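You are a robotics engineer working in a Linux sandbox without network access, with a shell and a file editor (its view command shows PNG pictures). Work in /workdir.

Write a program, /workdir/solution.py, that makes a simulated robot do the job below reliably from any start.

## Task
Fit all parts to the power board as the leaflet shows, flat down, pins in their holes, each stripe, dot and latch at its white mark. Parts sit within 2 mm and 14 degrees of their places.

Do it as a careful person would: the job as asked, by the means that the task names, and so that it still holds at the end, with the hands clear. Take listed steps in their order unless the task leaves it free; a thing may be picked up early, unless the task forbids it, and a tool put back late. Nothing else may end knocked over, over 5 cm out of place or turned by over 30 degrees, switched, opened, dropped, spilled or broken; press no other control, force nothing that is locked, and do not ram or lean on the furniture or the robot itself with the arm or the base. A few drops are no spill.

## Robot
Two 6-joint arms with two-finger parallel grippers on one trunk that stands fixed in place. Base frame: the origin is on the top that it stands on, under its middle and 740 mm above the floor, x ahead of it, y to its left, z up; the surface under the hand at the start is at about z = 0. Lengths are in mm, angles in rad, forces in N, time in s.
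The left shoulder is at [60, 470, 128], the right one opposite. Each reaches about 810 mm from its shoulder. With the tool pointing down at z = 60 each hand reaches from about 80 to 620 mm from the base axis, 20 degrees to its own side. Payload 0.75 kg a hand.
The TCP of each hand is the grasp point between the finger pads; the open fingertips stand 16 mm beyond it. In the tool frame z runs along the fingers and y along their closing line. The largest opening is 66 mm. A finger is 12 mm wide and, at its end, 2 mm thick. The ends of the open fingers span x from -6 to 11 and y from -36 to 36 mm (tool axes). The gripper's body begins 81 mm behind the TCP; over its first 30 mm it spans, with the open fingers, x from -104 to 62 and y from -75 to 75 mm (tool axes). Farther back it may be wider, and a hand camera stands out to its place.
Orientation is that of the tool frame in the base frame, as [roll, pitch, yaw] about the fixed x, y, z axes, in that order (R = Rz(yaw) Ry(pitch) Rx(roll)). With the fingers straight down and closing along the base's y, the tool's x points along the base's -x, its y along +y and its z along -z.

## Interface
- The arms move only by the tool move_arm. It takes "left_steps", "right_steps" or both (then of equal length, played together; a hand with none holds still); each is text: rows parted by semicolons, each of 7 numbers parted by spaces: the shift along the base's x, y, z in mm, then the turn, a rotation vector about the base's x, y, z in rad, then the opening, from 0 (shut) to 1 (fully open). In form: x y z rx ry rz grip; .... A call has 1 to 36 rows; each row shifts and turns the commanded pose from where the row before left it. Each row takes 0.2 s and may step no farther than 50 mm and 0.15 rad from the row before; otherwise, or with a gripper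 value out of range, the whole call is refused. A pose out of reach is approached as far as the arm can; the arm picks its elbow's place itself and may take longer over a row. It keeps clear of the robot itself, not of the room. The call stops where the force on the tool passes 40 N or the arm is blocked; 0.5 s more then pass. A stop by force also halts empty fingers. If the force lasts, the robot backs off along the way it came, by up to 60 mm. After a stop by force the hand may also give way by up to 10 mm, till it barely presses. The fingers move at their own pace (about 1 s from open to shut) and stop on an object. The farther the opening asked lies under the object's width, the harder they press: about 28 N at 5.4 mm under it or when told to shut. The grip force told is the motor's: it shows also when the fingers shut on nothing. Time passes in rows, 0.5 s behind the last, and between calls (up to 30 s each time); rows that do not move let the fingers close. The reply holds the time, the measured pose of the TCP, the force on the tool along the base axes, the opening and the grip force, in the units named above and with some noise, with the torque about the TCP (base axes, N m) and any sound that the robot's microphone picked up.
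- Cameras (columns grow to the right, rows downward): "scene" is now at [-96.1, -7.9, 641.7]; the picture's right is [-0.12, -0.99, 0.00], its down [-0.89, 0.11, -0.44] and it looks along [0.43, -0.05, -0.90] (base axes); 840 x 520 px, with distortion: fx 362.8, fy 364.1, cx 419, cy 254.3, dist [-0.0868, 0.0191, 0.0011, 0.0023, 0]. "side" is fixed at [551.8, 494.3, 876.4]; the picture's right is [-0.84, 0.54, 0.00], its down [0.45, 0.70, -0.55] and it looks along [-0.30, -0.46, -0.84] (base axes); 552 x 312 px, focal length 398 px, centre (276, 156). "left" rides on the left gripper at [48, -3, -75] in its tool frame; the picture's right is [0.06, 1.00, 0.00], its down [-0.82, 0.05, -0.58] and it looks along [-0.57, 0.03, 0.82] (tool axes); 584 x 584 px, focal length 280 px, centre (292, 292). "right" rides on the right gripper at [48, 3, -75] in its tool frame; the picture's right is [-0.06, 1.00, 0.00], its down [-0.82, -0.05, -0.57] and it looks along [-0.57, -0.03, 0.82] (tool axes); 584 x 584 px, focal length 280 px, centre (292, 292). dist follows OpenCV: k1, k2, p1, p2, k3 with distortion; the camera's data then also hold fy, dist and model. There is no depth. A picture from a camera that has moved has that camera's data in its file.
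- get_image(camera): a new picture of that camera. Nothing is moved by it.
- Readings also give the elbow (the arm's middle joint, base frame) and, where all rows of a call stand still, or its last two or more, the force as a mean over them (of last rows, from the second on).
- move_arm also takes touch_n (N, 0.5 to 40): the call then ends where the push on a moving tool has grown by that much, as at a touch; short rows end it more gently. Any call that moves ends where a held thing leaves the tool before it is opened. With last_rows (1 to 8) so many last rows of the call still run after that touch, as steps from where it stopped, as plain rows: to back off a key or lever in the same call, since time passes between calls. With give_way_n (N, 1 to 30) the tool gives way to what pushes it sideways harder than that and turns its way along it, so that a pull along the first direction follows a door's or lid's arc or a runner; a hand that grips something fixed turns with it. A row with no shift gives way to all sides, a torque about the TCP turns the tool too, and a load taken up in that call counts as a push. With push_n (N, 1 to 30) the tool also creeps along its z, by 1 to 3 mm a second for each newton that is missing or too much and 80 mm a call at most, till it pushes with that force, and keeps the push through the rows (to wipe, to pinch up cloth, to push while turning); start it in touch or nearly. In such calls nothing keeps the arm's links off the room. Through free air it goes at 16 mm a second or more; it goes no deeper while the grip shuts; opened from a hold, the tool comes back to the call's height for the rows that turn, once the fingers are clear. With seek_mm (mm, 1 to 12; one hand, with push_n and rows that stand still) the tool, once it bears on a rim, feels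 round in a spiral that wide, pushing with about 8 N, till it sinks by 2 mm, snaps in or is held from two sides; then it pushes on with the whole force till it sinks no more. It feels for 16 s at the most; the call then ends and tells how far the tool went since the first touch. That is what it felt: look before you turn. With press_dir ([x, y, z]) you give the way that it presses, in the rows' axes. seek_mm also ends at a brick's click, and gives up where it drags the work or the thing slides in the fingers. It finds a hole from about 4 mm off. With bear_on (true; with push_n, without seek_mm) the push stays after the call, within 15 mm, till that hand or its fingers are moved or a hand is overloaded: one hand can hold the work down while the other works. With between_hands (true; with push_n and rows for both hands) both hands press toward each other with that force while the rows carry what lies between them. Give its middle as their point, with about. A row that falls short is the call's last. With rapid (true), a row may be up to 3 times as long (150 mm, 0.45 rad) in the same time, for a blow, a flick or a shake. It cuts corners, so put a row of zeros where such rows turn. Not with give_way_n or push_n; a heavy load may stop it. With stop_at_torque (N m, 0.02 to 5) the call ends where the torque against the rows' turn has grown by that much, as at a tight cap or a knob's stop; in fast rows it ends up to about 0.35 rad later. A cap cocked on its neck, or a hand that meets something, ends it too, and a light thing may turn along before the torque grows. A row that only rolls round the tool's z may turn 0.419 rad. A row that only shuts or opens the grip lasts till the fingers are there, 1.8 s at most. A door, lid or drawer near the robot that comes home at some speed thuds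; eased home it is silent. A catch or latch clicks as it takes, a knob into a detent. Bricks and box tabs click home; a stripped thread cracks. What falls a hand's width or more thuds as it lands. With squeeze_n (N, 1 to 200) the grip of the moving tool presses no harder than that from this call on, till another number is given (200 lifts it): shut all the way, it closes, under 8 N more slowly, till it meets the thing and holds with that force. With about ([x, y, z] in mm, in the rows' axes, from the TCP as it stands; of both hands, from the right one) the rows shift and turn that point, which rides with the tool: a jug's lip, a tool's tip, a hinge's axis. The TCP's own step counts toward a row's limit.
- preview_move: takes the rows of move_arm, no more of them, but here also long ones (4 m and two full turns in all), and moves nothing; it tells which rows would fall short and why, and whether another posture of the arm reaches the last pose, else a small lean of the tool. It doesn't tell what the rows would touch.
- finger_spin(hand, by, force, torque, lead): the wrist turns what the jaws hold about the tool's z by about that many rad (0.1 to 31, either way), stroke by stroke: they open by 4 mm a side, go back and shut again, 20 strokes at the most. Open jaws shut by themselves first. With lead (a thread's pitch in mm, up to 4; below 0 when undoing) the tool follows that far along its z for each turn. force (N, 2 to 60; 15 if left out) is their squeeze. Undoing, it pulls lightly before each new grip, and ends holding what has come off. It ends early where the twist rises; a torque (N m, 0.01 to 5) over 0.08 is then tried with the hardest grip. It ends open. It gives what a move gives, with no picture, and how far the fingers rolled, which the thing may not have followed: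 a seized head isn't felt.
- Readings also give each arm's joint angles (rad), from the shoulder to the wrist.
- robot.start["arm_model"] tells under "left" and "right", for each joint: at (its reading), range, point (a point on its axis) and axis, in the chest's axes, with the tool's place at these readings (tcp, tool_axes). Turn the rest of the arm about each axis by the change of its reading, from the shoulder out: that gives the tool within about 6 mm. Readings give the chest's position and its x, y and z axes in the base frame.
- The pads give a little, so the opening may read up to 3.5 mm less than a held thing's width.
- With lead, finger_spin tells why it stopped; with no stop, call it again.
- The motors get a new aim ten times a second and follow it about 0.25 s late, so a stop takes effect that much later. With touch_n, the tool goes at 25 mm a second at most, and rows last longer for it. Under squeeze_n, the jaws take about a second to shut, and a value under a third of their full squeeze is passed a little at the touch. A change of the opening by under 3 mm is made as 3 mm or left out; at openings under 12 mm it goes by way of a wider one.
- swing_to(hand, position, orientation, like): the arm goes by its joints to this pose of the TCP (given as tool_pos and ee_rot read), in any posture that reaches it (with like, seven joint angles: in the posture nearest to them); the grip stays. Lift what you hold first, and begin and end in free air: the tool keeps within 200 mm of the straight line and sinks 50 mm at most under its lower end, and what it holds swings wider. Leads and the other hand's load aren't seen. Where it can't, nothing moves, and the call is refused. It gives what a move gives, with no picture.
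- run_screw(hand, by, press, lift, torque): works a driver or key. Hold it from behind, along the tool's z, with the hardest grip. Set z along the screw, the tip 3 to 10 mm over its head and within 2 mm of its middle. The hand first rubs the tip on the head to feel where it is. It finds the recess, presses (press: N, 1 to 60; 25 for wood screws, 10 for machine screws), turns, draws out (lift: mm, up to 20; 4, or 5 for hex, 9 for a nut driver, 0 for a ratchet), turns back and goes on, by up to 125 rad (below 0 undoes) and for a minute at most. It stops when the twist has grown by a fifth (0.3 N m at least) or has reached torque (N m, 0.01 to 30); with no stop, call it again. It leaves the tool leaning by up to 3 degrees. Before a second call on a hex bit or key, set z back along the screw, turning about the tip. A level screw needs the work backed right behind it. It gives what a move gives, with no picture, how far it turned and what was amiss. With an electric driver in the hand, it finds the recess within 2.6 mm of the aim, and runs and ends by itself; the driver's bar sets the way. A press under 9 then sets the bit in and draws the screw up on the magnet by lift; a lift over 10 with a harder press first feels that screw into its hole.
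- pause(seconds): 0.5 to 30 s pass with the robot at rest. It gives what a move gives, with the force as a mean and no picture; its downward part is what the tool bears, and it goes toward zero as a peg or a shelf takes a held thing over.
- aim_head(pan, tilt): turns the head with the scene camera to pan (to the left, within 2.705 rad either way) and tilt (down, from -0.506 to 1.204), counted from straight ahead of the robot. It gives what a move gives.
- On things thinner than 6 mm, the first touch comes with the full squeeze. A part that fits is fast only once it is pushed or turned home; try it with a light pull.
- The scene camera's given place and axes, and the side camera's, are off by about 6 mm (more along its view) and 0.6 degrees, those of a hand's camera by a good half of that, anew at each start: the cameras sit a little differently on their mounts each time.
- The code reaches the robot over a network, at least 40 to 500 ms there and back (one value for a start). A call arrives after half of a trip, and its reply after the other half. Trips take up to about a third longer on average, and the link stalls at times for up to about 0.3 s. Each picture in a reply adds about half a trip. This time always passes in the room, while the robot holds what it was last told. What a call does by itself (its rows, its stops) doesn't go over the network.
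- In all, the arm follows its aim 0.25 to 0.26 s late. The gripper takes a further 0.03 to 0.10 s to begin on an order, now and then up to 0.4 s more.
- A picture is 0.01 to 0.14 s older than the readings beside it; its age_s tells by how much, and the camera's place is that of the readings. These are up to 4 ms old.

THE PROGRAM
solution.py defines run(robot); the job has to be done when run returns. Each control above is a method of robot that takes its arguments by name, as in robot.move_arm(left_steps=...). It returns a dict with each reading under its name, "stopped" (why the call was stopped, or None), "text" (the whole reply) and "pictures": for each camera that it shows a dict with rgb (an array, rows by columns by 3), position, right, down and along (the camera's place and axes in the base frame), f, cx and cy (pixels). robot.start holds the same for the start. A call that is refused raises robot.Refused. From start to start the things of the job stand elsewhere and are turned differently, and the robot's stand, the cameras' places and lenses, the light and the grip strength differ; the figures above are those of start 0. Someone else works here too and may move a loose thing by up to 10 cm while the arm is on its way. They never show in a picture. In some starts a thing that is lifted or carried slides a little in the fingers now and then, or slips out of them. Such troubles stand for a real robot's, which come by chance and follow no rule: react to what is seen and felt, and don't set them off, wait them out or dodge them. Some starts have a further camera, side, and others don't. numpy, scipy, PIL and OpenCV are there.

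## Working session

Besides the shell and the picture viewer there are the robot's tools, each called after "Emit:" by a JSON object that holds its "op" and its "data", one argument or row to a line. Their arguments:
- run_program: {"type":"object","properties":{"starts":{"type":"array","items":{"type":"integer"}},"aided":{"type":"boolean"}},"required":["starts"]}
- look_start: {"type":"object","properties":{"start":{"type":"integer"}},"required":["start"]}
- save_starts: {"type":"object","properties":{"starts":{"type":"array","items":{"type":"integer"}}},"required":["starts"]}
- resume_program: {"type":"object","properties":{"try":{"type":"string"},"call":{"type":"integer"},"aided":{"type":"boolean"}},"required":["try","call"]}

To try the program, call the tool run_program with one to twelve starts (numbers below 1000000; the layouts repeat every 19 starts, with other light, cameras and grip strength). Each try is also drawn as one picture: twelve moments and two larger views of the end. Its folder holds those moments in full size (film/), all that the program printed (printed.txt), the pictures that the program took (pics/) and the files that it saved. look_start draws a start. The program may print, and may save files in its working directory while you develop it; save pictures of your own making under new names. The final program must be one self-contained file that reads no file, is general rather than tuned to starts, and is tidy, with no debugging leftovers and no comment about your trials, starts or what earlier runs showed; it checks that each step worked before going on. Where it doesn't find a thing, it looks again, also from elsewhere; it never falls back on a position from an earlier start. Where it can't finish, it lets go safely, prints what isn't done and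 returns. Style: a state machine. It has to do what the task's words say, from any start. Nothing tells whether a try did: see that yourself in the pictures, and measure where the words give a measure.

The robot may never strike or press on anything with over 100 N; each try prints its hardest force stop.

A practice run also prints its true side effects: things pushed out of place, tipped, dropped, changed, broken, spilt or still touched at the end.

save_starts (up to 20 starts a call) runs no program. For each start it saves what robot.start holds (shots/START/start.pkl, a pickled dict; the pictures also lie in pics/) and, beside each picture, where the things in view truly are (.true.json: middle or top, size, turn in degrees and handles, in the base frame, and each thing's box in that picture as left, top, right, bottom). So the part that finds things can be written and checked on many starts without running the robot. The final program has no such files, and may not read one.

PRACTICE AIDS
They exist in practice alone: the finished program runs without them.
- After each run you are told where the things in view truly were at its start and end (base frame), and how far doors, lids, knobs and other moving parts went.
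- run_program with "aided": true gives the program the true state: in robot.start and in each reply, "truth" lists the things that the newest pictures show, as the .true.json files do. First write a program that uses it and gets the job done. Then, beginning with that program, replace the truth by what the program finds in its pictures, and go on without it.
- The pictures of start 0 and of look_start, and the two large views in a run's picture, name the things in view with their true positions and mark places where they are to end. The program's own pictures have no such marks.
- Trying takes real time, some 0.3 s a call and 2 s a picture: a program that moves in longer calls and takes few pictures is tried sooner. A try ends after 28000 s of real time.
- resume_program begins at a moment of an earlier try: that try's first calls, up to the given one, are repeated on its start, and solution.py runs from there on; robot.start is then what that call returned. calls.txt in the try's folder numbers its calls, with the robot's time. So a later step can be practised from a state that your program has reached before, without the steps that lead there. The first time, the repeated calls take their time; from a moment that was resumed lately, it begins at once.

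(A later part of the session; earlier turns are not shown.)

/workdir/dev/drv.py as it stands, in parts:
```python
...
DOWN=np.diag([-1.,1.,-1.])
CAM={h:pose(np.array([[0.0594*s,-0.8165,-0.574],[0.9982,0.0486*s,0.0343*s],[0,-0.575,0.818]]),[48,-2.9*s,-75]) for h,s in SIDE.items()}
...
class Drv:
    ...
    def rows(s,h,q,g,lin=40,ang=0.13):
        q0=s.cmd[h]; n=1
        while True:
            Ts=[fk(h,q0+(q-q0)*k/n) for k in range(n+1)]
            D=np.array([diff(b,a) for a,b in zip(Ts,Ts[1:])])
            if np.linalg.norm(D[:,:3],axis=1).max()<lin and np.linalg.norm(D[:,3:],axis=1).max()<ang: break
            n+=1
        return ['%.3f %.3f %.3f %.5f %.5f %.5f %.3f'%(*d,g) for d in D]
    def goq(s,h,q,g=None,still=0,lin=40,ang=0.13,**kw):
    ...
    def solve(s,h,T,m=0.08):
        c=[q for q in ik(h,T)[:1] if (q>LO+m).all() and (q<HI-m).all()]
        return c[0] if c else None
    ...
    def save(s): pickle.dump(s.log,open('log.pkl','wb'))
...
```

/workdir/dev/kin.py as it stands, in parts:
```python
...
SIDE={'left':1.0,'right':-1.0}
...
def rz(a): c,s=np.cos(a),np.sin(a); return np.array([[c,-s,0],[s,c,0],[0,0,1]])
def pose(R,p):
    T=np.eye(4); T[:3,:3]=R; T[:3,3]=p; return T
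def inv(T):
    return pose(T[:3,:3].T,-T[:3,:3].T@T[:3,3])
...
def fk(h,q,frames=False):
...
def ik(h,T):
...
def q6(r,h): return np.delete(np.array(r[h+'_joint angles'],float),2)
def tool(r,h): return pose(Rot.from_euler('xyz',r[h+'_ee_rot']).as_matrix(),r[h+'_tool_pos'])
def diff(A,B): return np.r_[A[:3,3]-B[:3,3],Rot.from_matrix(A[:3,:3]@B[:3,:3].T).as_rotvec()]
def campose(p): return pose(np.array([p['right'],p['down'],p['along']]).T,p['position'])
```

```bash
cd /workdir/dev && cat > ../tmp/map0.py <<'E'
import sys; sys.path.insert(0,'/workdir/dev')
from drv import *
import cv2
im=cv2.imread('/workdir/runs/003_start0/pics/027_right.png')
# montage coords (rotated 180)
uv=np.array([[65,352],[300,332],[306,484],[241,487],[33,505],[353,449],[179,434],[50,427]],float)
uv=583-uv
P=np.array([[-96,42],[70,52],[70,-50],[28,-50],[-98,-49],[105,-32],[-14,-14],[-97,-6]],float)
K=np.array([[279.6,0,291.5],[0,279.6,291.5],[0,0,1]])
ok,rv,tv=cv2.solvePnP(np.c_[P,0*P[:,0]],uv,K,None,flags=cv2.SOLVEPNP_IPPE)
H=K@np.c_[cv2.Rodrigues(rv)[0][:,:2],tv]
S=np.array([[0.4,0,-140],[0,-0.4,95],[0,0,1]])
r=cv2.warpPerspective(im,H@S,(700,475),flags=cv2.INTER_CUBIC|cv2.WARP_INVERSE_MAP)
def feat(im):
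    g=im[:,:,0].astype(np.float32)
    g=cv2.GaussianBlur(g,(0,0),1.5)-cv2.GaussianBlur(g,(0,0),10)
    return g
tm=feat(r); 
# align all pictures
out=[]
S2=np.array([[0.2,0,-140],[0,-0.2,95],[0,0,1]])
for run,c,yaw in (('004_start0',(310,10),-90),('004_start1',(360,-40),-90),('004_start17',(265,16),-22)):
    L=pickle.load(open(f'/workdir/runs/{run}/log.pkl','rb'))
    B=pose(rz(np.radians(yaw)),[*c,22])
    for i,e in enumerate(L):
        if e[0]!='pic' or e[1]=='scene': continue
        p=e[2]; im=p['rgb'][:,:,::-1].copy()
        M=inv(campose(p))@B
        H0=K@M[:3][:,[0,1,3]]
        ok=cv2.erode((cv2.GaussianBlur(im,(0,0),3).max(2)>70).astype(np.uint8),np.ones((9,9)))
        best=None
        for a in (-4,0,4):
          for sc in (0.95,1,1.05):
            A=np.diag([sc,sc,1])@rz(np.radians(a))
            w=cv2.warpPerspective(im,H0@A@S,(700,475),flags=cv2.INTER_LINEAR|cv2.WARP_INVERSE_MAP)
            m=cv2.warpPerspective(ok,H0@A@S,(700,475),flags=cv2.INTER_NEAREST|cv2.WARP_INVERSE_MAP)
            f=cv2.GaussianBlur(np.clip(feat(w),0,30)*m,(0,0),3); t=cv2.GaussianBlur(np.clip(tm,0,30),(0,0),3)
            cc=cv2.matchTemplate(cv2.copyMakeBorder(f,20,20,20,20,0),t[80:-80,70:-70],cv2.TM_CCOEFF_NORMED)
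            _,v,_,l=cv2.minMaxLoc(cc)
            if best is None or v>best[0]: best=(v,H0@A@S@np.array([[1,0,l[0]-90],[0,1,l[1]-100],[0,0,1]]))
        G=best[1]
        try:
            for bl in (15,7,3):
                w=cv2.warpPerspective(im,G,(700,475),flags=cv2.INTER_LINEAR|cv2.WARP_INVERSE_MAP)
                m=cv2.warpPerspective(ok,G,(700,475),flags=cv2.INTER_NEAREST|cv2.WARP_INVERSE_MAP)
                mm=np.zeros_like(m); mm[70:-65,65:-60]=1; m*=mm
                v,W=cv2.findTransformECC(np.clip(tm,-5,40),np.clip(feat(w),-5,40),np.eye(3,dtype=np.float32),cv2.MOTION_HOMOGRAPHY,(3,40,1e-4),m,bl)
                G=G@W
        except Exception as ex: v=0
        out.append((run,i,v,G@np.linalg.inv(S)))
print(np.round([o[2] for o in out],2))
pickle.dump(out,open('/workdir/tmp/homs.pkl','wb'))
E
time python3 ../tmp/map0.py
```

```text
[0.89 0.89 0.91 0.91 0.89 0.92 0.9  0.86 0.81 0.92 0.92 0.91 0.91 0.92 0.9  0.93 0.87 0.92 0.85 0.85 0.89 0.91 0.92 0.92 0.89 0.92 0.87 0.91 0.89 0.93 0.92 0.92 0.92
 0.94 0.89 0.9  0.89 0.95 0.91 0.91 0.94 0.85 0.95 0.93 0.9  0.88 0.87 0.86 0.87 0.87 0.87 0.9  0.89 0.85 0.9  0.9  0.89 0.87 0.85 0.84 0.86 0.86 0.89 0.88 0.89 0.93
 0.87 0.89 0.87 0.9  0.88 0.92 0.88 0.93 0.87 0.92 0.93 0.9  0.91 0.91 0.89 0.88 0.89 0.86 0.86 0.9  0.91 0.86 0.89 0.89 0.91 0.84 0.88 0.87 0.95 0.94 0.87 0.88 0.93
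 0.79 0.91 0.9  0.83 0.91 0.77 0.87 0.92 0.93 0.88 0.91 0.88 0.89 0.92 0.86 0.85 0.86 0.77 0.86 0.84 0.87 0.86 0.92 0.9  0.85 0.93 0.88 0.86 0.84 0.88 0.92 0.84 0.9 ]
real	0m38.867s
user	0m44.258s
sys	0m1.852s
```

```bash
cd /workdir/dev && cat > ../tmp/map1.py <<'E'
import sys; sys.path.insert(0,'/workdir/dev')
from drv import *
import cv2
from scipy.optimize import least_squares
out=pickle.load(open('/workdir/tmp/homs.pkl','rb'))
Ls={r:pickle.load(open(f'/workdir/runs/{r}/log.pkl','rb')) for r in set(o[0] for o in out)}
def res(x):
    A=np.array([[1,x[0],0],[0,x[1],0],[x[2]*1e-3,x[3]*1e-3,1]]); K=np.array([[x[4],0,291.5],[0,x[4],291.5],[0,0,1]])
    r=[]
    for _,_,v,H in out:
        M=np.linalg.inv(K)@H@A; a,b=M[:,0],M[:,1]; n=np.linalg.norm(a)
        r+=[a@b/n/n,np.linalg.norm(b)/n-1]
    return np.array(r)
s=least_squares(res,[0,1,0,0,279.6],loss='soft_l1',f_scale=0.003); x=s.x; print(x,res(x).std())
A=np.array([[1,x[0],0],[0,x[1],0],[x[2]*1e-3,x[3]*1e-3,1]])
S2=np.array([[0.2,0,-140],[0,-0.2,95],[0,0,1]])
st=[]
acc=np.zeros((950,1400,3)); W=np.zeros((950,1400))
u,v=np.meshgrid(np.arange(1400),np.arange(950)); G=np.stack([u,v,np.ones_like(u)],-1).astype(np.float32)
for run,i,cc,H in out:
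    if run!='004_start1' and run!='004_start0' or cc<0.86: continue
    im=Ls[run][i][2]['rgb'][:,:,::-1].copy()
    ok=cv2.erode((cv2.GaussianBlur(im,(0,0),3).max(2)>70).astype(np.uint8),np.ones((11,11)),borderValue=0)
    HH=H@A@S2
    w=cv2.warpPerspective(im,HH,(1400,950),flags=cv2.INTER_CUBIC|cv2.WARP_INVERSE_MAP)
    m=cv2.warpPerspective(ok,HH,(1400,950),flags=cv2.INTER_NEAREST|cv2.WARP_INVERSE_MAP)
    j=np.abs(np.linalg.det(HH))/np.abs(G@HH[2].astype(np.float32))**3
    wt=m*(j*10)**4; acc+=w*wt[...,None]; W+=wt
cv2.imwrite('/workdir/tmp/mosaic.png',(acc/(W[...,None]+1e-30)).astype(np.uint8))
pickle.dump([(r,i,c,H@A) for r,i,c,H in out],open('/workdir/tmp/homs2.pkl','wb'))
E
time python3 ../tmp/map1.py
```

```text
[ -0.008   1.008  -0.243  -0.104 279.727] 0.0011992707770767358
real	0m3.088s
user	0m4.005s
sys	0m0.269s
```

View /workdir/tmp/mosaic.png

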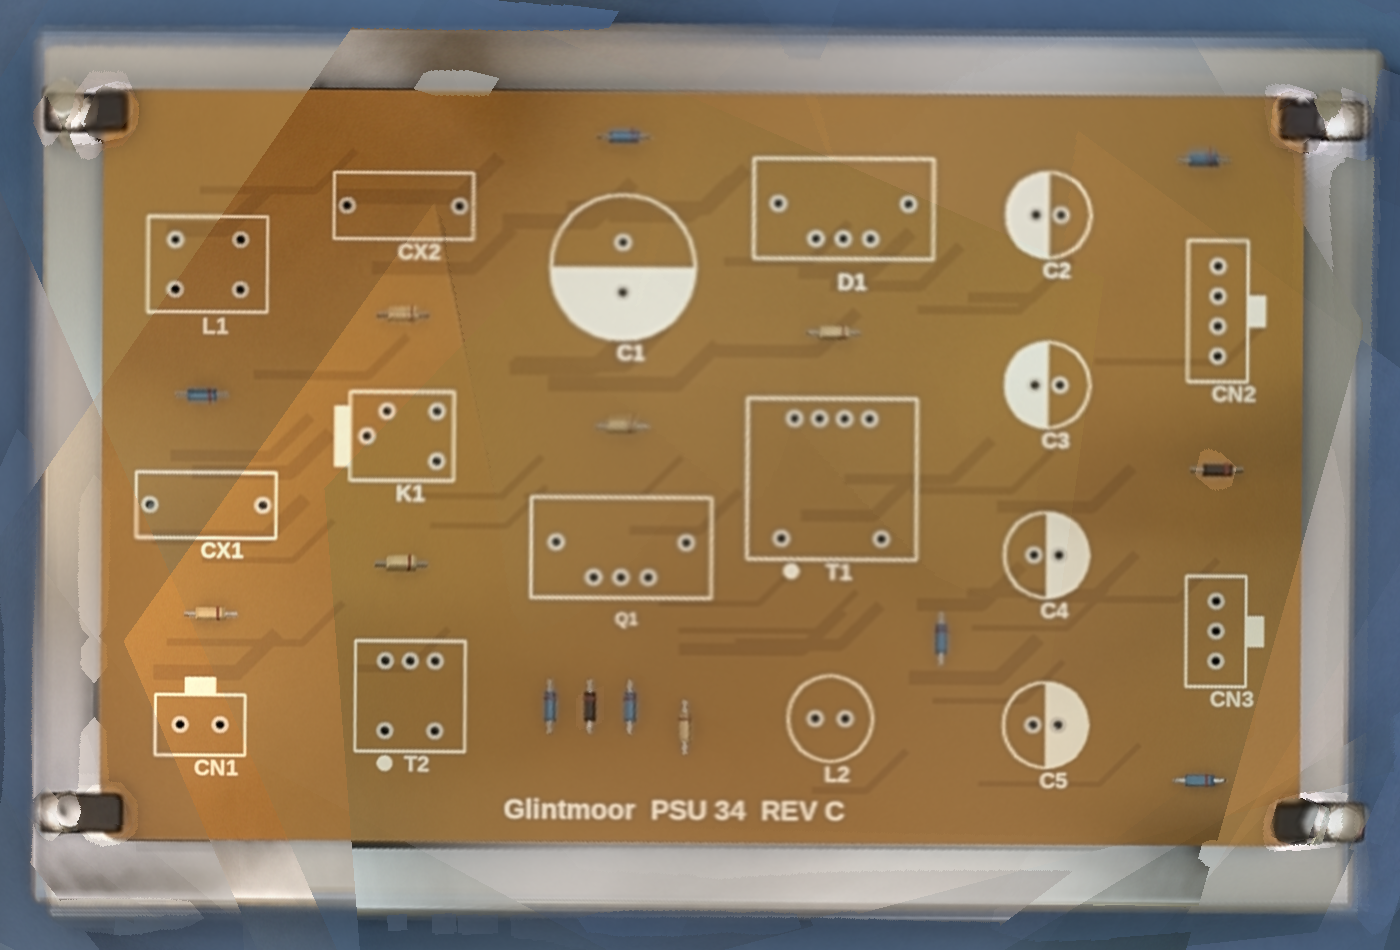

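```bash
cd /workdir/dev && cat > ../tmp/map2.py <<'E'
import cv2,numpy as np,pickle
np.set_printoptions(precision=2,suppress=True,linewidth=170)
im=cv2.imread('/workdir/tmp/mosaic.png'); g=im[:,:,0].astype(np.float32)
H={'L1':[(175,239),(240,239),(175,289),(240,289)],'CX2':[(347,205),(459,206)],'C1':[(623,242),(623,292)],'D1':[(778,203),(908,204),(816,238),(843,238),(870,239)],
'C2':[(1036,214),(1061,215)],'C3':[(1035,385),(1060,385)],'C4':[(1034,555),(1059,555)],'C5':[(1033,725),(1058,725)],'CN2':[(1218,266),(1218,296),(1218,326),(1218,356)],'CN3':[(1216,601),(1216,631),(1216,661)],
'K1':[(387,411),(437,411),(367,436),(437,461)],'CX1':[(150,504),(262,505)],'Q1':[(556,542),(686,543),(593,577),(621,577),(648,577)],'T1':[(794,418),(819,418),(844,418),(869,419),(781,538),(881,539)],
'CN1':[(180,724),(220,724)],'T2':[(385,661),(410,661),(435,661),(385,730),(435,731)],'L2':[(815,718),(845,718)]}
def ref(p):
    x,y=p
    for _ in range(5):
        w=cv2.getRectSubPix(g,(17,17),(x,y)); yy,xx=np.mgrid[-8:9,-8:9]; r=np.hypot(xx,yy)
        t=np.clip(np.median(w[(r>6)&(r<8)])*0.8-w,0,None)*(r<6); x+=(t*xx).sum()/t.sum(); y+=(t*yy).sum()/t.sum()
    return np.array([x*0.2-140,95-y*0.2])
P={k:np.array([ref(p) for p in v]) for k,v in H.items()}
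d=P['C2'].mean(0)-P['C5'].mean(0); a=np.arctan2(d[0],d[1]); print(np.degrees(a),np.linalg.norm(d))
d=P['C5'].mean(0)-P['CN1'].mean(0); print(d)
R=np.array([[np.cos(a),-np.sin(a)],[np.sin(a),np.cos(a)]])
c=np.array([702.3*0.2-140,95-467.5*0.2]); s=102/np.linalg.norm(P['C2'].mean(0)-P['C5'].mean(0))
for k in P: print(k,((P[k]-c)@R.T*s).ravel())
pickle.dump((P,R,c,s),open('/workdir/tmp/holes.pkl','wb'))
E
python3 ../tmp/map2.py
```

```text
0.3311013767864916 101.97238346610632
[169.12  -0.05]
L1 [-105.75   45.08  -92.69   45.14 -105.69   35.15  -92.72   35.13]
CX2 [-71.46  52.12 -48.95  52.1 ]
C1 [-16.2   45.05 -16.21  35.03]
D1 [14.81 53.02 40.86 53.01 22.38 46.02 27.84 46.03 33.3  46.02]
C2 [66.38 51.02 71.39 51.  ]
C3 [66.35 16.96 71.35 16.99]
C4 [ 66.36 -17.02  71.36 -17.03]
C5 [ 66.38 -51.    71.39 -50.98]
CN2 [102.88  40.96 102.89  34.94 102.87  28.95 102.88  22.94]
CN3 [102.86 -26.06 102.86 -32.05 102.85 -38.04]
K1 [-63.23  11.01 -53.23  11.02 -67.25   6.01 -53.24   1.03]
CX1 [-110.67   -7.85  -87.95   -7.98]
Q1 [-29.24 -14.95  -3.22 -15.   -21.69 -22.   -16.22 -22.   -10.78 -21.98]
T1 [ 18.31  10.01  23.3   10.02  28.33   9.99  33.32  10.    15.8  -13.99  35.82 -14.02]
CN1 [-104.28  -51.91  -96.28  -51.92]
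T2 [-63.29 -38.92 -58.31 -38.94 -53.32 -38.95 -63.31 -52.94 -53.32 -52.94]
L2 [ 22.78 -49.97  28.79 -50.  ]
```

```bash
cd /workdir/dev && cat > ../tmp/err0.py <<'E'
import sys; sys.path.insert(0,'/workdir/dev')
from drv import *
import cv2
from scipy.optimize import least_squares
out=pickle.load(open('/workdir/tmp/homs2.pkl','rb')); P,R,c,s=pickle.load(open('/workdir/tmp/holes.pkl','rb'))
Ls={r:pickle.load(open(f'/workdir/runs/{r}/log.pkl','rb')) for r in set(o[0] for o in out)}
BP={'004_start0':((310,10),-90),'004_start1':((360,-40),-90),'004_start17':((265,16),-22)}
K=np.array([[279.6,0,291.5],[0,279.6,291.5],[0,0,1]])
pts=np.vstack(list(P.values())); met=(pts-c)@R.T*s+[0.2,0]
data={}
for run,i,cc,H in out:
    e=Ls[run][i]; h=e[1]
    uv=np.c_[pts,np.ones(len(pts))]@H.T; uv=uv[:,:2]/uv[:,2:]
    ok=(uv>0).all(1)&(uv<584).all(1)
    _,rv,tv=cv2.solvePnP(np.c_[met,0*met[:,0]][ok],uv[ok],K,None,flags=cv2.SOLVEPNP_IPPE)
    rv,tv=cv2.solvePnPRefineLM(np.c_[met,0*met[:,0]][ok],uv[ok],K,None,rv,tv)
    CB=inv(pose(cv2.Rodrigues(rv)[0],tv.ravel()))
    B=pose(rz(np.radians(BP[run][1])),[*BP[run][0],21])
    prev=[x for x in Ls[run][:i] if x[0]=='move' and x[1]==h]
    data.setdefault((run,h),[]).append(dict(q=q6(e[3],h),CB=CB,B=B,C=campose(e[2]),T=tool(e[3],h),dq=q6(e[3],h)-q6(prev[-2][3],h)))
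pickle.dump(data,open('/workdir/tmp/errdata.pkl','wb'))
for k,D in data.items():
    h=k[1]
    print(k, 'cam in tool',np.mean([diff(inv(d['T'])@d['C'],CAM[h]) for d in D],0),np.std([diff(inv(d['T'])@d['C'],CAM[h]) for d in D],0))
    if k[0]!='004_start1': continue
    for d in D[:14]:
        Tt=d['B']@d['CB']@inv(CAM[h]); qq=ik(h,Tt)[0]
        print(d['q'],diff(Tt,fk(h,d['q']))*[1,1,1,57.3,57.3,57.3],np.degrees(qq-d['q']).round(2),np.sign(d['dq']).astype(int))
E
python3 ../tmp/err0.py
```

```text
('004_start0', 'left') cam in tool [-0.002 -0.102 -0.235  0.     0.    -0.002] [0.622 0.818 0.335 0.002 0.002 0.003]
('004_start0', 'right') cam in tool [ 0.193 -0.169  0.731  0.     0.001 -0.   ] [0.496 0.567 0.431 0.001 0.002 0.002]
('004_start1', 'left') cam in tool [ 0.268 -0.514 -0.392  0.001  0.001  0.   ] [0.402 0.366 0.415 0.001 0.002 0.002]
[ 1.131  0.634  0.922  0.019  1.597 -0.052] [-3.779  1.347  1.963  0.184  0.693 -1.94 ] [ 0.11 -0.29  0.15  0.52  0.65 -1.8 ] [ 1  1 -1 -1 -1 -1]
[ 0.848  0.625  1.035  0.017  1.543 -1.201] [-2.631  4.618  2.071 -0.174  0.93  -1.7  ] [-0.39 -0.88  1.17  0.67  0.25 -2.15] [-1 -1  1 -1 -1 -1]
[1.131 0.342 1.41  0.017 1.417 0.103] [-3.848  1.404  0.843  0.37   0.738 -1.508] [ 0.16 -0.13  0.06  0.47  0.75 -1.42] [ 1 -1  1  0 -1  1]
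[1.016 0.518 1.302 0.016 1.325 0.134] [-2.399  0.364  0.691  0.24   0.69  -1.495] [ 0.03  0.07 -0.24  0.46  0.77 -1.56] [-1  1 -1 -1 -1  1]
[ 0.826  0.449  1.229  0.023  1.52  -0.925] [-3.066  3.234  2.301 -0.288  0.809 -1.831] [-0.28 -0.72  0.75  0.66  0.37 -2.17] [-1 -1 -1  1  1 -1]
[ 1.145  0.67   1.009 -0.154  1.576  0.993] [-1.911 -2.517  0.571  0.718  1.01  -1.547] [ 0.14  1.13 -2.1   0.44  1.8  -1.75] [ 1  1 -1 -1  1  1]
[ 1.072  0.682  0.958 -0.058  1.52   0.965] [-1.084 -1.711  0.957  0.406  0.961 -1.607] [-0.04  0.96 -1.91  0.61  1.67 -1.77] [-1  1 -1  1 -1 -1]
[ 1.035  0.646  1.147  0.237  1.278 -0.176] [-2.901  2.631  2.277 -0.307  0.473 -1.866] [-0.14 -0.61  0.73  0.72  0.37 -2.14] [-1 -1  1  1 -1 -1]
[ 0.977  0.429  1.309 -0.222  1.358 -0.792] [-3.649  4.651  0.092  0.713  0.702 -1.695] [-0.06 -0.79  1.2   0.28  0.18 -1.88] [-1 -1  1 -1  1 -1]
[ 1.337  0.429  1.447 -0.435  1.122  0.595] [-4.255  1.547 -1.511  1.268  0.27  -1.161] [ 0.4   0.07  0.05  0.29  0.76 -1.27] [ 1  0  1 -1 -1  1]
[ 0.908  0.689  0.922  0.134  1.676 -0.777] [-2.501  3.457  2.996 -0.536  0.989 -1.892] [-0.32 -0.78  0.94  0.77  0.34 -2.24] [-1  1 -1  1  1 -1]
[ 1.192  0.726  0.871 -0.26   1.37   1.461] [-0.17  -0.924  0.365  1.177  0.508 -1.308] [-0.04  1.2  -2.4   0.37  2.06 -1.97] [ 1  1 -1 -1 -1  1]
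[ 0.909  0.595  1.072  0.258  1.672 -0.003] [-3.016  0.069  3.398 -0.601  0.901 -2.079] [ 0.02  0.   -0.46  0.67  1.08 -1.94] [-1 -1  1  1  1 -1]
[ 0.798  1.002  0.475  0.449  1.742 -1.337] [-0.265  6.514  1.425 -0.903  0.323 -2.124] [-0.63 -1.78  3.42  0.53 -0.68 -3.35] [-1  1 -1  1  1 -1]
('004_start1', 'right') cam in tool [ 0.11   0.175  0.756 -0.     0.     0.001] [0.524 0.504 0.349 0.002 0.002 0.003]
[ 1.093  0.436  1.335 -0.003  1.367  0.962] [-7.23   4.427  1.136  1.247  0.085 -3.227] [ 0.77 -0.67  0.87  0.6  -1.28  3.87] [ 1  1 -1 -1 -1  1]
[0.984 0.546 1.213 0.002 1.379 0.759] [-5.953  3.425  2.068  1.216 -0.061 -3.24 ] [ 0.56 -0.97  1.26  0.58 -1.36  3.68] [-1  1 -1  1  1 -1]
[ 0.768  0.065  1.792  0.019  1.316 -0.499] [-3.582 -0.984  1.387  1.058 -0.772 -3.041] [ 0.13 -1.51  1.62  0.3  -1.46  3.05] [-1 -1  1  1 -1 -1]
[ 0.721  0.396  1.414  0.016  1.367 -1.45 ] [ 1.442 -0.433  2.122  1.167 -1.265 -3.208] [-0.21 -1.14  1.37  0.12 -1.99  2.94] [-1  1 -1 -1  1 -1]
[ 0.927  0.241  1.648  0.023  1.29  -0.513] [-2.775  0.457  1.776  1.043 -0.785 -3.463] [ 0.31 -1.21  1.36  0.11 -1.55  3.7 ] [ 1 -1  1  1 -1  1]
[ 1.166  0.7    0.937 -0.447  1.658 -1.813] [-1.156  4.786  2.146  2.614 -1.314 -2.233] [ 0.26 -0.55  0.38  0.24 -1.4   3.45] [ 1  1 -1 -1  1 -1]
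[ 0.991  0.25   1.817 -0.054  0.77  -0.41 ] [-3.357 -0.852  2.899  2.189  0.24  -3.891] [ 0.29 -1.37  1.78 -0.09 -1.94  4.55] [-1 -1  1  1 -1  1]
[0.66  0.513 1.176 0.567 1.682 0.857] [-2.97   2.133  3.12  -0.46   0.796 -3.148] [ 0.11 -1.03  1.28  0.83 -1.19  3.08] [-1  1 -1  1  1  1]
[ 1.299  0.503  1.218 -0.202  1.471  1.775] [-7.976  6.827  1.118  1.877 -0.027 -3.196] [ 0.87  0.05 -0.4   0.61 -0.67  4.18] [ 1 -1  1 -1 -1  1]
[1.072 0.663 0.791 0.188 1.883 1.775] [-5.557  6.692  1.761  0.681  0.348 -3.384] [ 0.41 -0.08 -0.16  1.34 -0.94  3.9 ] [-1  1 -1  1  1  0]
[ 1.108  0.604  1.161 -0.485  1.566 -0.881] [-3.844  2.233  1.535  2.277 -1.67  -2.151] [ 0.53 -1.13  1.52 -0.03 -1.54  3.9 ] [ 1 -1  1 -1 -1 -1]
[ 0.745  0.286  1.665  0.229  1.168 -1.246] [ 0.054 -0.917  1.169  0.967 -0.513 -3.725] [-0.18 -1.24  1.71  0.45 -2.19  2.97] [-1 -1  1  1 -1 -1]
[ 1.126  0.744  0.942 -0.175  1.929 -0.133] [-4.688  2.555  0.776  0.967 -1.796 -2.801] [ 0.5  -0.94  1.21  0.52 -1.3   3.92] [ 1  1 -1 -1  1  1]
[ 1.042  0.578  1.168 -0.18   1.531 -0.127] [-4.825  1.929  1.434  1.623 -1.009 -3.063] [ 0.46 -1.28  1.76  0.36 -1.75  3.85] [-1 -1  1 -1 -1  1]
('004_start17', 'left') cam in tool [ 0.079  0.082 -0.465  0.     0.    -0.003] [0.731 0.701 0.33  0.002 0.002 0.003]
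('004_start17', 'right') cam in tool [-0.289 -0.239  0.774  0.     0.    -0.002] [0.427 0.632 0.313 0.002 0.001 0.002]
```

```bash
cd /workdir/dev && cat > ../tmp/err1.py <<'E'
import sys; sys.path.insert(0,'/workdir/dev')
from drv import *
from scipy.optimize import least_squares
data=pickle.load(open('/workdir/tmp/errdata.pkl','rb'))
def expm(x): return pose(Rot.from_rotvec(x[3:]).as_matrix(),x[:3])
def torque(h,q):
    T,P,A=fk(h,q,True)
    ms=[((P[1]+P[2])/2,0.8,1),(P[2]*0.55+P[3]*0.45,0.75,2),((T@[-8,0,-130,1])[:3],0.9,5)]
    return np.array([sum(m*9.81e-3*np.cross(c-P[j],[0,0,-1])@A[j] for c,m,k in ms if k>=j) for j in range(6)])
for run in ('004_start0','004_start1','004_start17'):
  for use in ('oc','ocg','ocgb','ocgbs'):
    def res(x,ret=False):
        out=[]
        for n,h in enumerate(SIDE):
            y=x[6+n*30:36+n*30]
            for d in data[run,h]:
                tq=d.setdefault('tq',None)
                if tq is None: tq=d['tq']=torque(h,d['q'])
                q=d['q']+y[:6]
                if 'g' in use: q=q+y[12:18]*tq
                if 'b' in use: q=q+y[18:24]*np.sign(d['dq'])
                if 's' in use: q=q+y[24:30]*np.tanh(tq/0.05)
                e=diff(d['B']@expm(x[:6])@d['CB'],fk(h,q)@expm(y[6:12])@CAM[h])
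                out.append(e)
        out=np.array(out)
        if ret: return out
        pri=np.r_[[.3,.3,3,.002,.002,.005],np.tile(np.r_[[.04]*6,[4]*3,[.008]*3,[.02]*6,[.01]*6,[.01]*6],2)]
        return np.r_[(out/[.4,.4,.4,.002,.002,.002]).ravel(),x/pri]
    s=least_squares(res,np.zeros(66),loss='soft_l1',x_scale='jac'); x=s.x
    r=res(x,True)*[1,1,1,57.3,57.3,57.3]
    print(run,use,r[:22].std(0),r[22:].std(0))
    if use in('ocgbs',):
        print(' board',x[:6])
        for n in range(2):
            y=x[6+n*30:36+n*30]; print(' off',np.degrees(y[:6]),'cam',y[6:9],np.degrees(y[9:12]),'\n  g',np.degrees(y[12:18]),'b',np.degrees(y[18:24]),'s',np.degrees(y[24:]))
E
time python3 ../tmp/err1.py
```

```text
004_start0 oc [0.452 0.37  0.394 0.125 0.109 0.167] [0.536 0.492 0.537 0.148 0.105 0.117]
004_start0 ocg [0.449 0.36  0.39  0.114 0.103 0.165] [0.539 0.549 0.485 0.142 0.105 0.119]
004_start0 ocgb [0.427 0.314 0.411 0.104 0.094 0.111] [0.555 0.431 0.453 0.112 0.094 0.083]
004_start0 ocgbs [0.428 0.309 0.412 0.106 0.093 0.11 ] [0.551 0.441 0.45  0.11  0.095 0.081]
 board [ 1.254 -4.094  2.841  0.003  0.003 -0.006]
 off [ 0.045 -0.287  0.097  0.668  0.527  0.336] cam [ 2.743  2.669 -0.595] [ 0.122 -0.122 -0.013] 
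  g [ 0.     0.014  0.011  0.072 -0.459  0.009] b [0.018 0.008 0.024 0.07  0.027 0.12 ] s [ 0.    -0.018  0.006  0.011  0.024  0.048]
 off [-0.003  0.04  -0.661 -1.228  1.538 -1.27 ] cam [ 3.124  0.467 -5.388] [-0.144  0.103 -0.045] 
  g [-0.    -0.023  0.275 -0.107  0.108  0.021] b [-0.019  0.015  0.079  0.063  0.061  0.099] s [-0.     0.003 -0.04   0.01  -0.05   0.081]
004_start1 oc [0.456 0.299 0.391 0.102 0.134 0.13 ] [0.39  0.545 0.52  0.124 0.146 0.174]
004_start1 ocg [0.458 0.31  0.377 0.106 0.096 0.125] [0.387 0.56  0.398 0.107 0.11  0.172]
004_start1 ocgb [0.338 0.261 0.388 0.087 0.083 0.084] [0.35  0.476 0.343 0.101 0.106 0.123]
004_start1 ocgbs [0.341 0.27  0.387 0.079 0.08  0.083] [0.341 0.467 0.347 0.084 0.104 0.12 ]
 board [-1.555  1.317  5.96  -0.    -0.001  0.006]
 off [-0.573 -0.122 -0.684  0.637  0.886 -1.935] cam [ 1.036 -4.186 -5.29 ] [-0.143 -0.04   0.059] 
  g [-0.    -0.001  0.166  0.239 -0.178  0.003] b [0.032 0.035 0.05  0.09  0.016 0.115] s [ 0.    -0.008 -0.041 -0.087 -0.013  0.028]
 off [ 0.288 -0.681  0.764  0.509 -0.986  3.079] cam [ 3.669 -0.332 -4.608] [0.291 0.249 0.075] 
  g [-0.     0.051 -0.249 -1.02  -0.624  0.001] b [0.042 0.047 0.074 0.099 0.027 0.131] s [ 0.    -0.041  0.045  0.168  0.046 -0.011]
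004_start17 oc [0.332 0.459 0.419 0.099 0.119 0.128] [0.474 0.5   0.327 0.13  0.091 0.154]
004_start17 ocg [0.315 0.444 0.411 0.093 0.114 0.124] [0.485 0.519 0.326 0.127 0.09  0.154]
004_start17 ocgb [0.306 0.366 0.436 0.094 0.102 0.076] [0.448 0.454 0.316 0.123 0.087 0.102]
004_start17 ocgbs [0.306 0.376 0.429 0.097 0.088 0.075] [0.445 0.451 0.322 0.107 0.086 0.103]
 board [ 6.36   3.401  2.47  -0.003  0.006 -0.005]
 off [ 1.047  0.163  0.583 -2.219 -2.75   0.589] cam [ 6.209 -2.622 -1.389] [-0.002  0.134 -0.022] 
  g [ 0.     0.013 -0.184 -0.444 -0.506  0.027] b [ 0.028  0.027  0.024  0.051 -0.017  0.102] s [-0.     0.01   0.035  0.128  0.003  0.151]
 off [-0.356  0.07  -0.006  0.882 -1.746  2.381] cam [ 0.958 -1.917 -1.589] [ 0.151 -0.093  0.067] 
  g [ 0.     0.014 -0.032  0.349 -0.274 -0.034] b [0.016 0.026 0.03  0.002 0.041 0.122] s [ 0.     0.004 -0.    -0.1    0.08  -0.137]
real	0m47.826s
user	1m11.409s
sys	0m0.048s
```

```bash
cd /workdir
cat > solution.py <<'E'
import sys; sys.path.insert(0,'/workdir/dev')
from drv import *
def run(robot):
    d=Drv(robot); f=open('out.txt','w')
    def P(*a): print(*a,file=f,flush=True)
    h='left'
    d.goq('right',np.array([0.1,-0.5,1.7,0,1.7,0]))
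    def swing(q):
        T=fk(h,q); t=d.last['time_s']
        r=robot.swing_to(hand=h,position=list(T[:3,3]),orientation=list(Rot.from_matrix(T[:3,:3]).as_euler('xyz')),like=list(np.insert(q,2,0)))
        d.cmd[h]=q.copy(); d.last=r
        P('swing',round(r['time_s']-t,1),q6(r,h)-q,[l for l in r['text'].split('\n') if l.split(':')[0] not in r], [k for k in r if k not in robot.start])
    q6_=np.array([1.089,0.589,1.06,0.099,1.335,1.875]); q7=np.array([1.393,0.367,1.537,-0.44,1.2,2.06])
    q21=np.array([1.263,0.332,1.42,-0.481,1.468,-1.816]); q22=np.array([1.395,0.745,0.845,-0.561,1.525,-1.511])
    for a,b in ((q6_,q7),(q21,q22)):
        for lin,ang,still in ((40,.13,0),(40,.13,4),(25,.08,0)):
            swing(a)
            P('prev',robot.preview_move(left_steps='; '.join(d.rows(h,b,1,lin,ang)))['text'])
            t=d.last['time_s']; n=len(d.rows(h,b,1,lin,ang))
            r=d.goq(h,b,lin=lin,ang=ang,still=still); P('move',n,round(r['time_s']-t,1),q6(r,h)-b)
            r=robot.pause(seconds=1); d.last=r; P('pause',q6(r,h)-b)
    q=d.solve(h,pose(rz(-0.5)@DOWN,[300,50,90])); swing(q); swing(q); swing(q+0.01)
    d.goq(h,q)
    P('steps',q)
    seq=[0.004]*12+[-0.004]*24+[0.004]*16
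    for i,s in enumerate(seq):
        r=d.goq(h,d.cmd[h]+s*np.array([.5,1,-1,1,1,1]))
        P(i,(d.cmd[h]-q)*1000,(q6(r,h)-q)*1000,np.round((ik(h,tool(r,h))[0]-q)*1000,1),r[h+'_wrist_force'])
    for s in (0.5,0.5,1,2,4,8):
        r=robot.pause(seconds=s); P('pause',s,r[h+'_tool_pos'],r[h+'_ee_rot'],q6(r,h),r[h+'_wrist_force'])
    d.save()
E
```

```text
(no output)
```

Emit:
{"op": "run_program", "data": {
  "starts": [0],
  "aided": true
}}

```text
start 0: the program ran to its end; ended at 112 s after 87 calls; force stops 0; side effects: none; picture: runs/005_start0/film.png
truly, at the start (base frame, mm): power board middle [310.0, 10.0, 19.0], turned -90.0 degrees; mains connector middle [134.0, 234.0, 5.0], turned -56.0 degrees; output connector middle [430.0, -327.0, 6.0], turned 178.0 degrees; backlight connector middle [94.0, -184.0, 5.0], turned -18.0 degrees; relay middle [70.0, 115.0, 10.0], turned -26.0 degrees; drum choke middle [164.0, -52.0, 14.0], turned -81.0 degrees; film capacitor middle [164.0, 124.0, 14.0], turned -134.0 degrees; film capacitor middle [314.0, 336.0, 9.0], turned -1.0 degrees; line choke middle [305.0, 245.0, 23.0], turned -90.0 degrees; small transformer middle [305.0, 191.0, 21.0], turned 90.0 degrees; large transformer middle [441.0, 122.0, 23.0], turned 29.0 degrees; small capacitor middle [173.0, -351.0, 7.0], turned 9.0 degrees; small capacitor middle [471.0, -191.0, 13.0], turned 84.0 degrees; small capacitor middle [447.0, -260.0, 15.0], turned 3.0 degrees; small capacitor middle [317.0, -327.0, 6.0], turned -163.0 degrees; heat sink middle [390.0, 301.0, 28.0], turned 0.0 degrees
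truly, at the end (base frame, mm): power board middle [310.0, 10.0, 19.0], turned -90.0 degrees; mains connector middle [134.0, 234.0, 5.0], turned -56.0 degrees; output connector middle [430.0, -327.0, 6.0], turned 178.0 degrees; backlight connector middle [94.0, -184.0, 5.0], turned -18.0 degrees; relay middle [70.0, 115.0, 10.0], turned -26.0 degrees; drum choke middle [164.0, -52.0, 14.0], turned -81.0 degrees; film capacitor middle [164.0, 124.0, 14.0], turned -134.0 degrees; film capacitor middle [314.0, 336.0, 9.0], turned -1.0 degrees; line choke middle [305.0, 245.0, 23.0], turned -90.0 degrees; small transformer middle [305.0, 191.0, 21.0], turned 90.0 degrees; large transformer middle [441.0, 122.0, 23.0], turned 29.0 degrees; small capacitor middle [173.0, -351.0, 7.0], turned 9.0 degrees; small capacitor middle [471.0, -191.0, 13.0], turned 84.0 degrees; small capacitor middle [447.0, -260.0, 15.0], turned 3.0 degrees; small capacitor middle [317.0, -327.0, 6.0], turned -163.0 degrees; heat sink middle [390.0, 301.0, 28.0], turned 0.0 degrees
```

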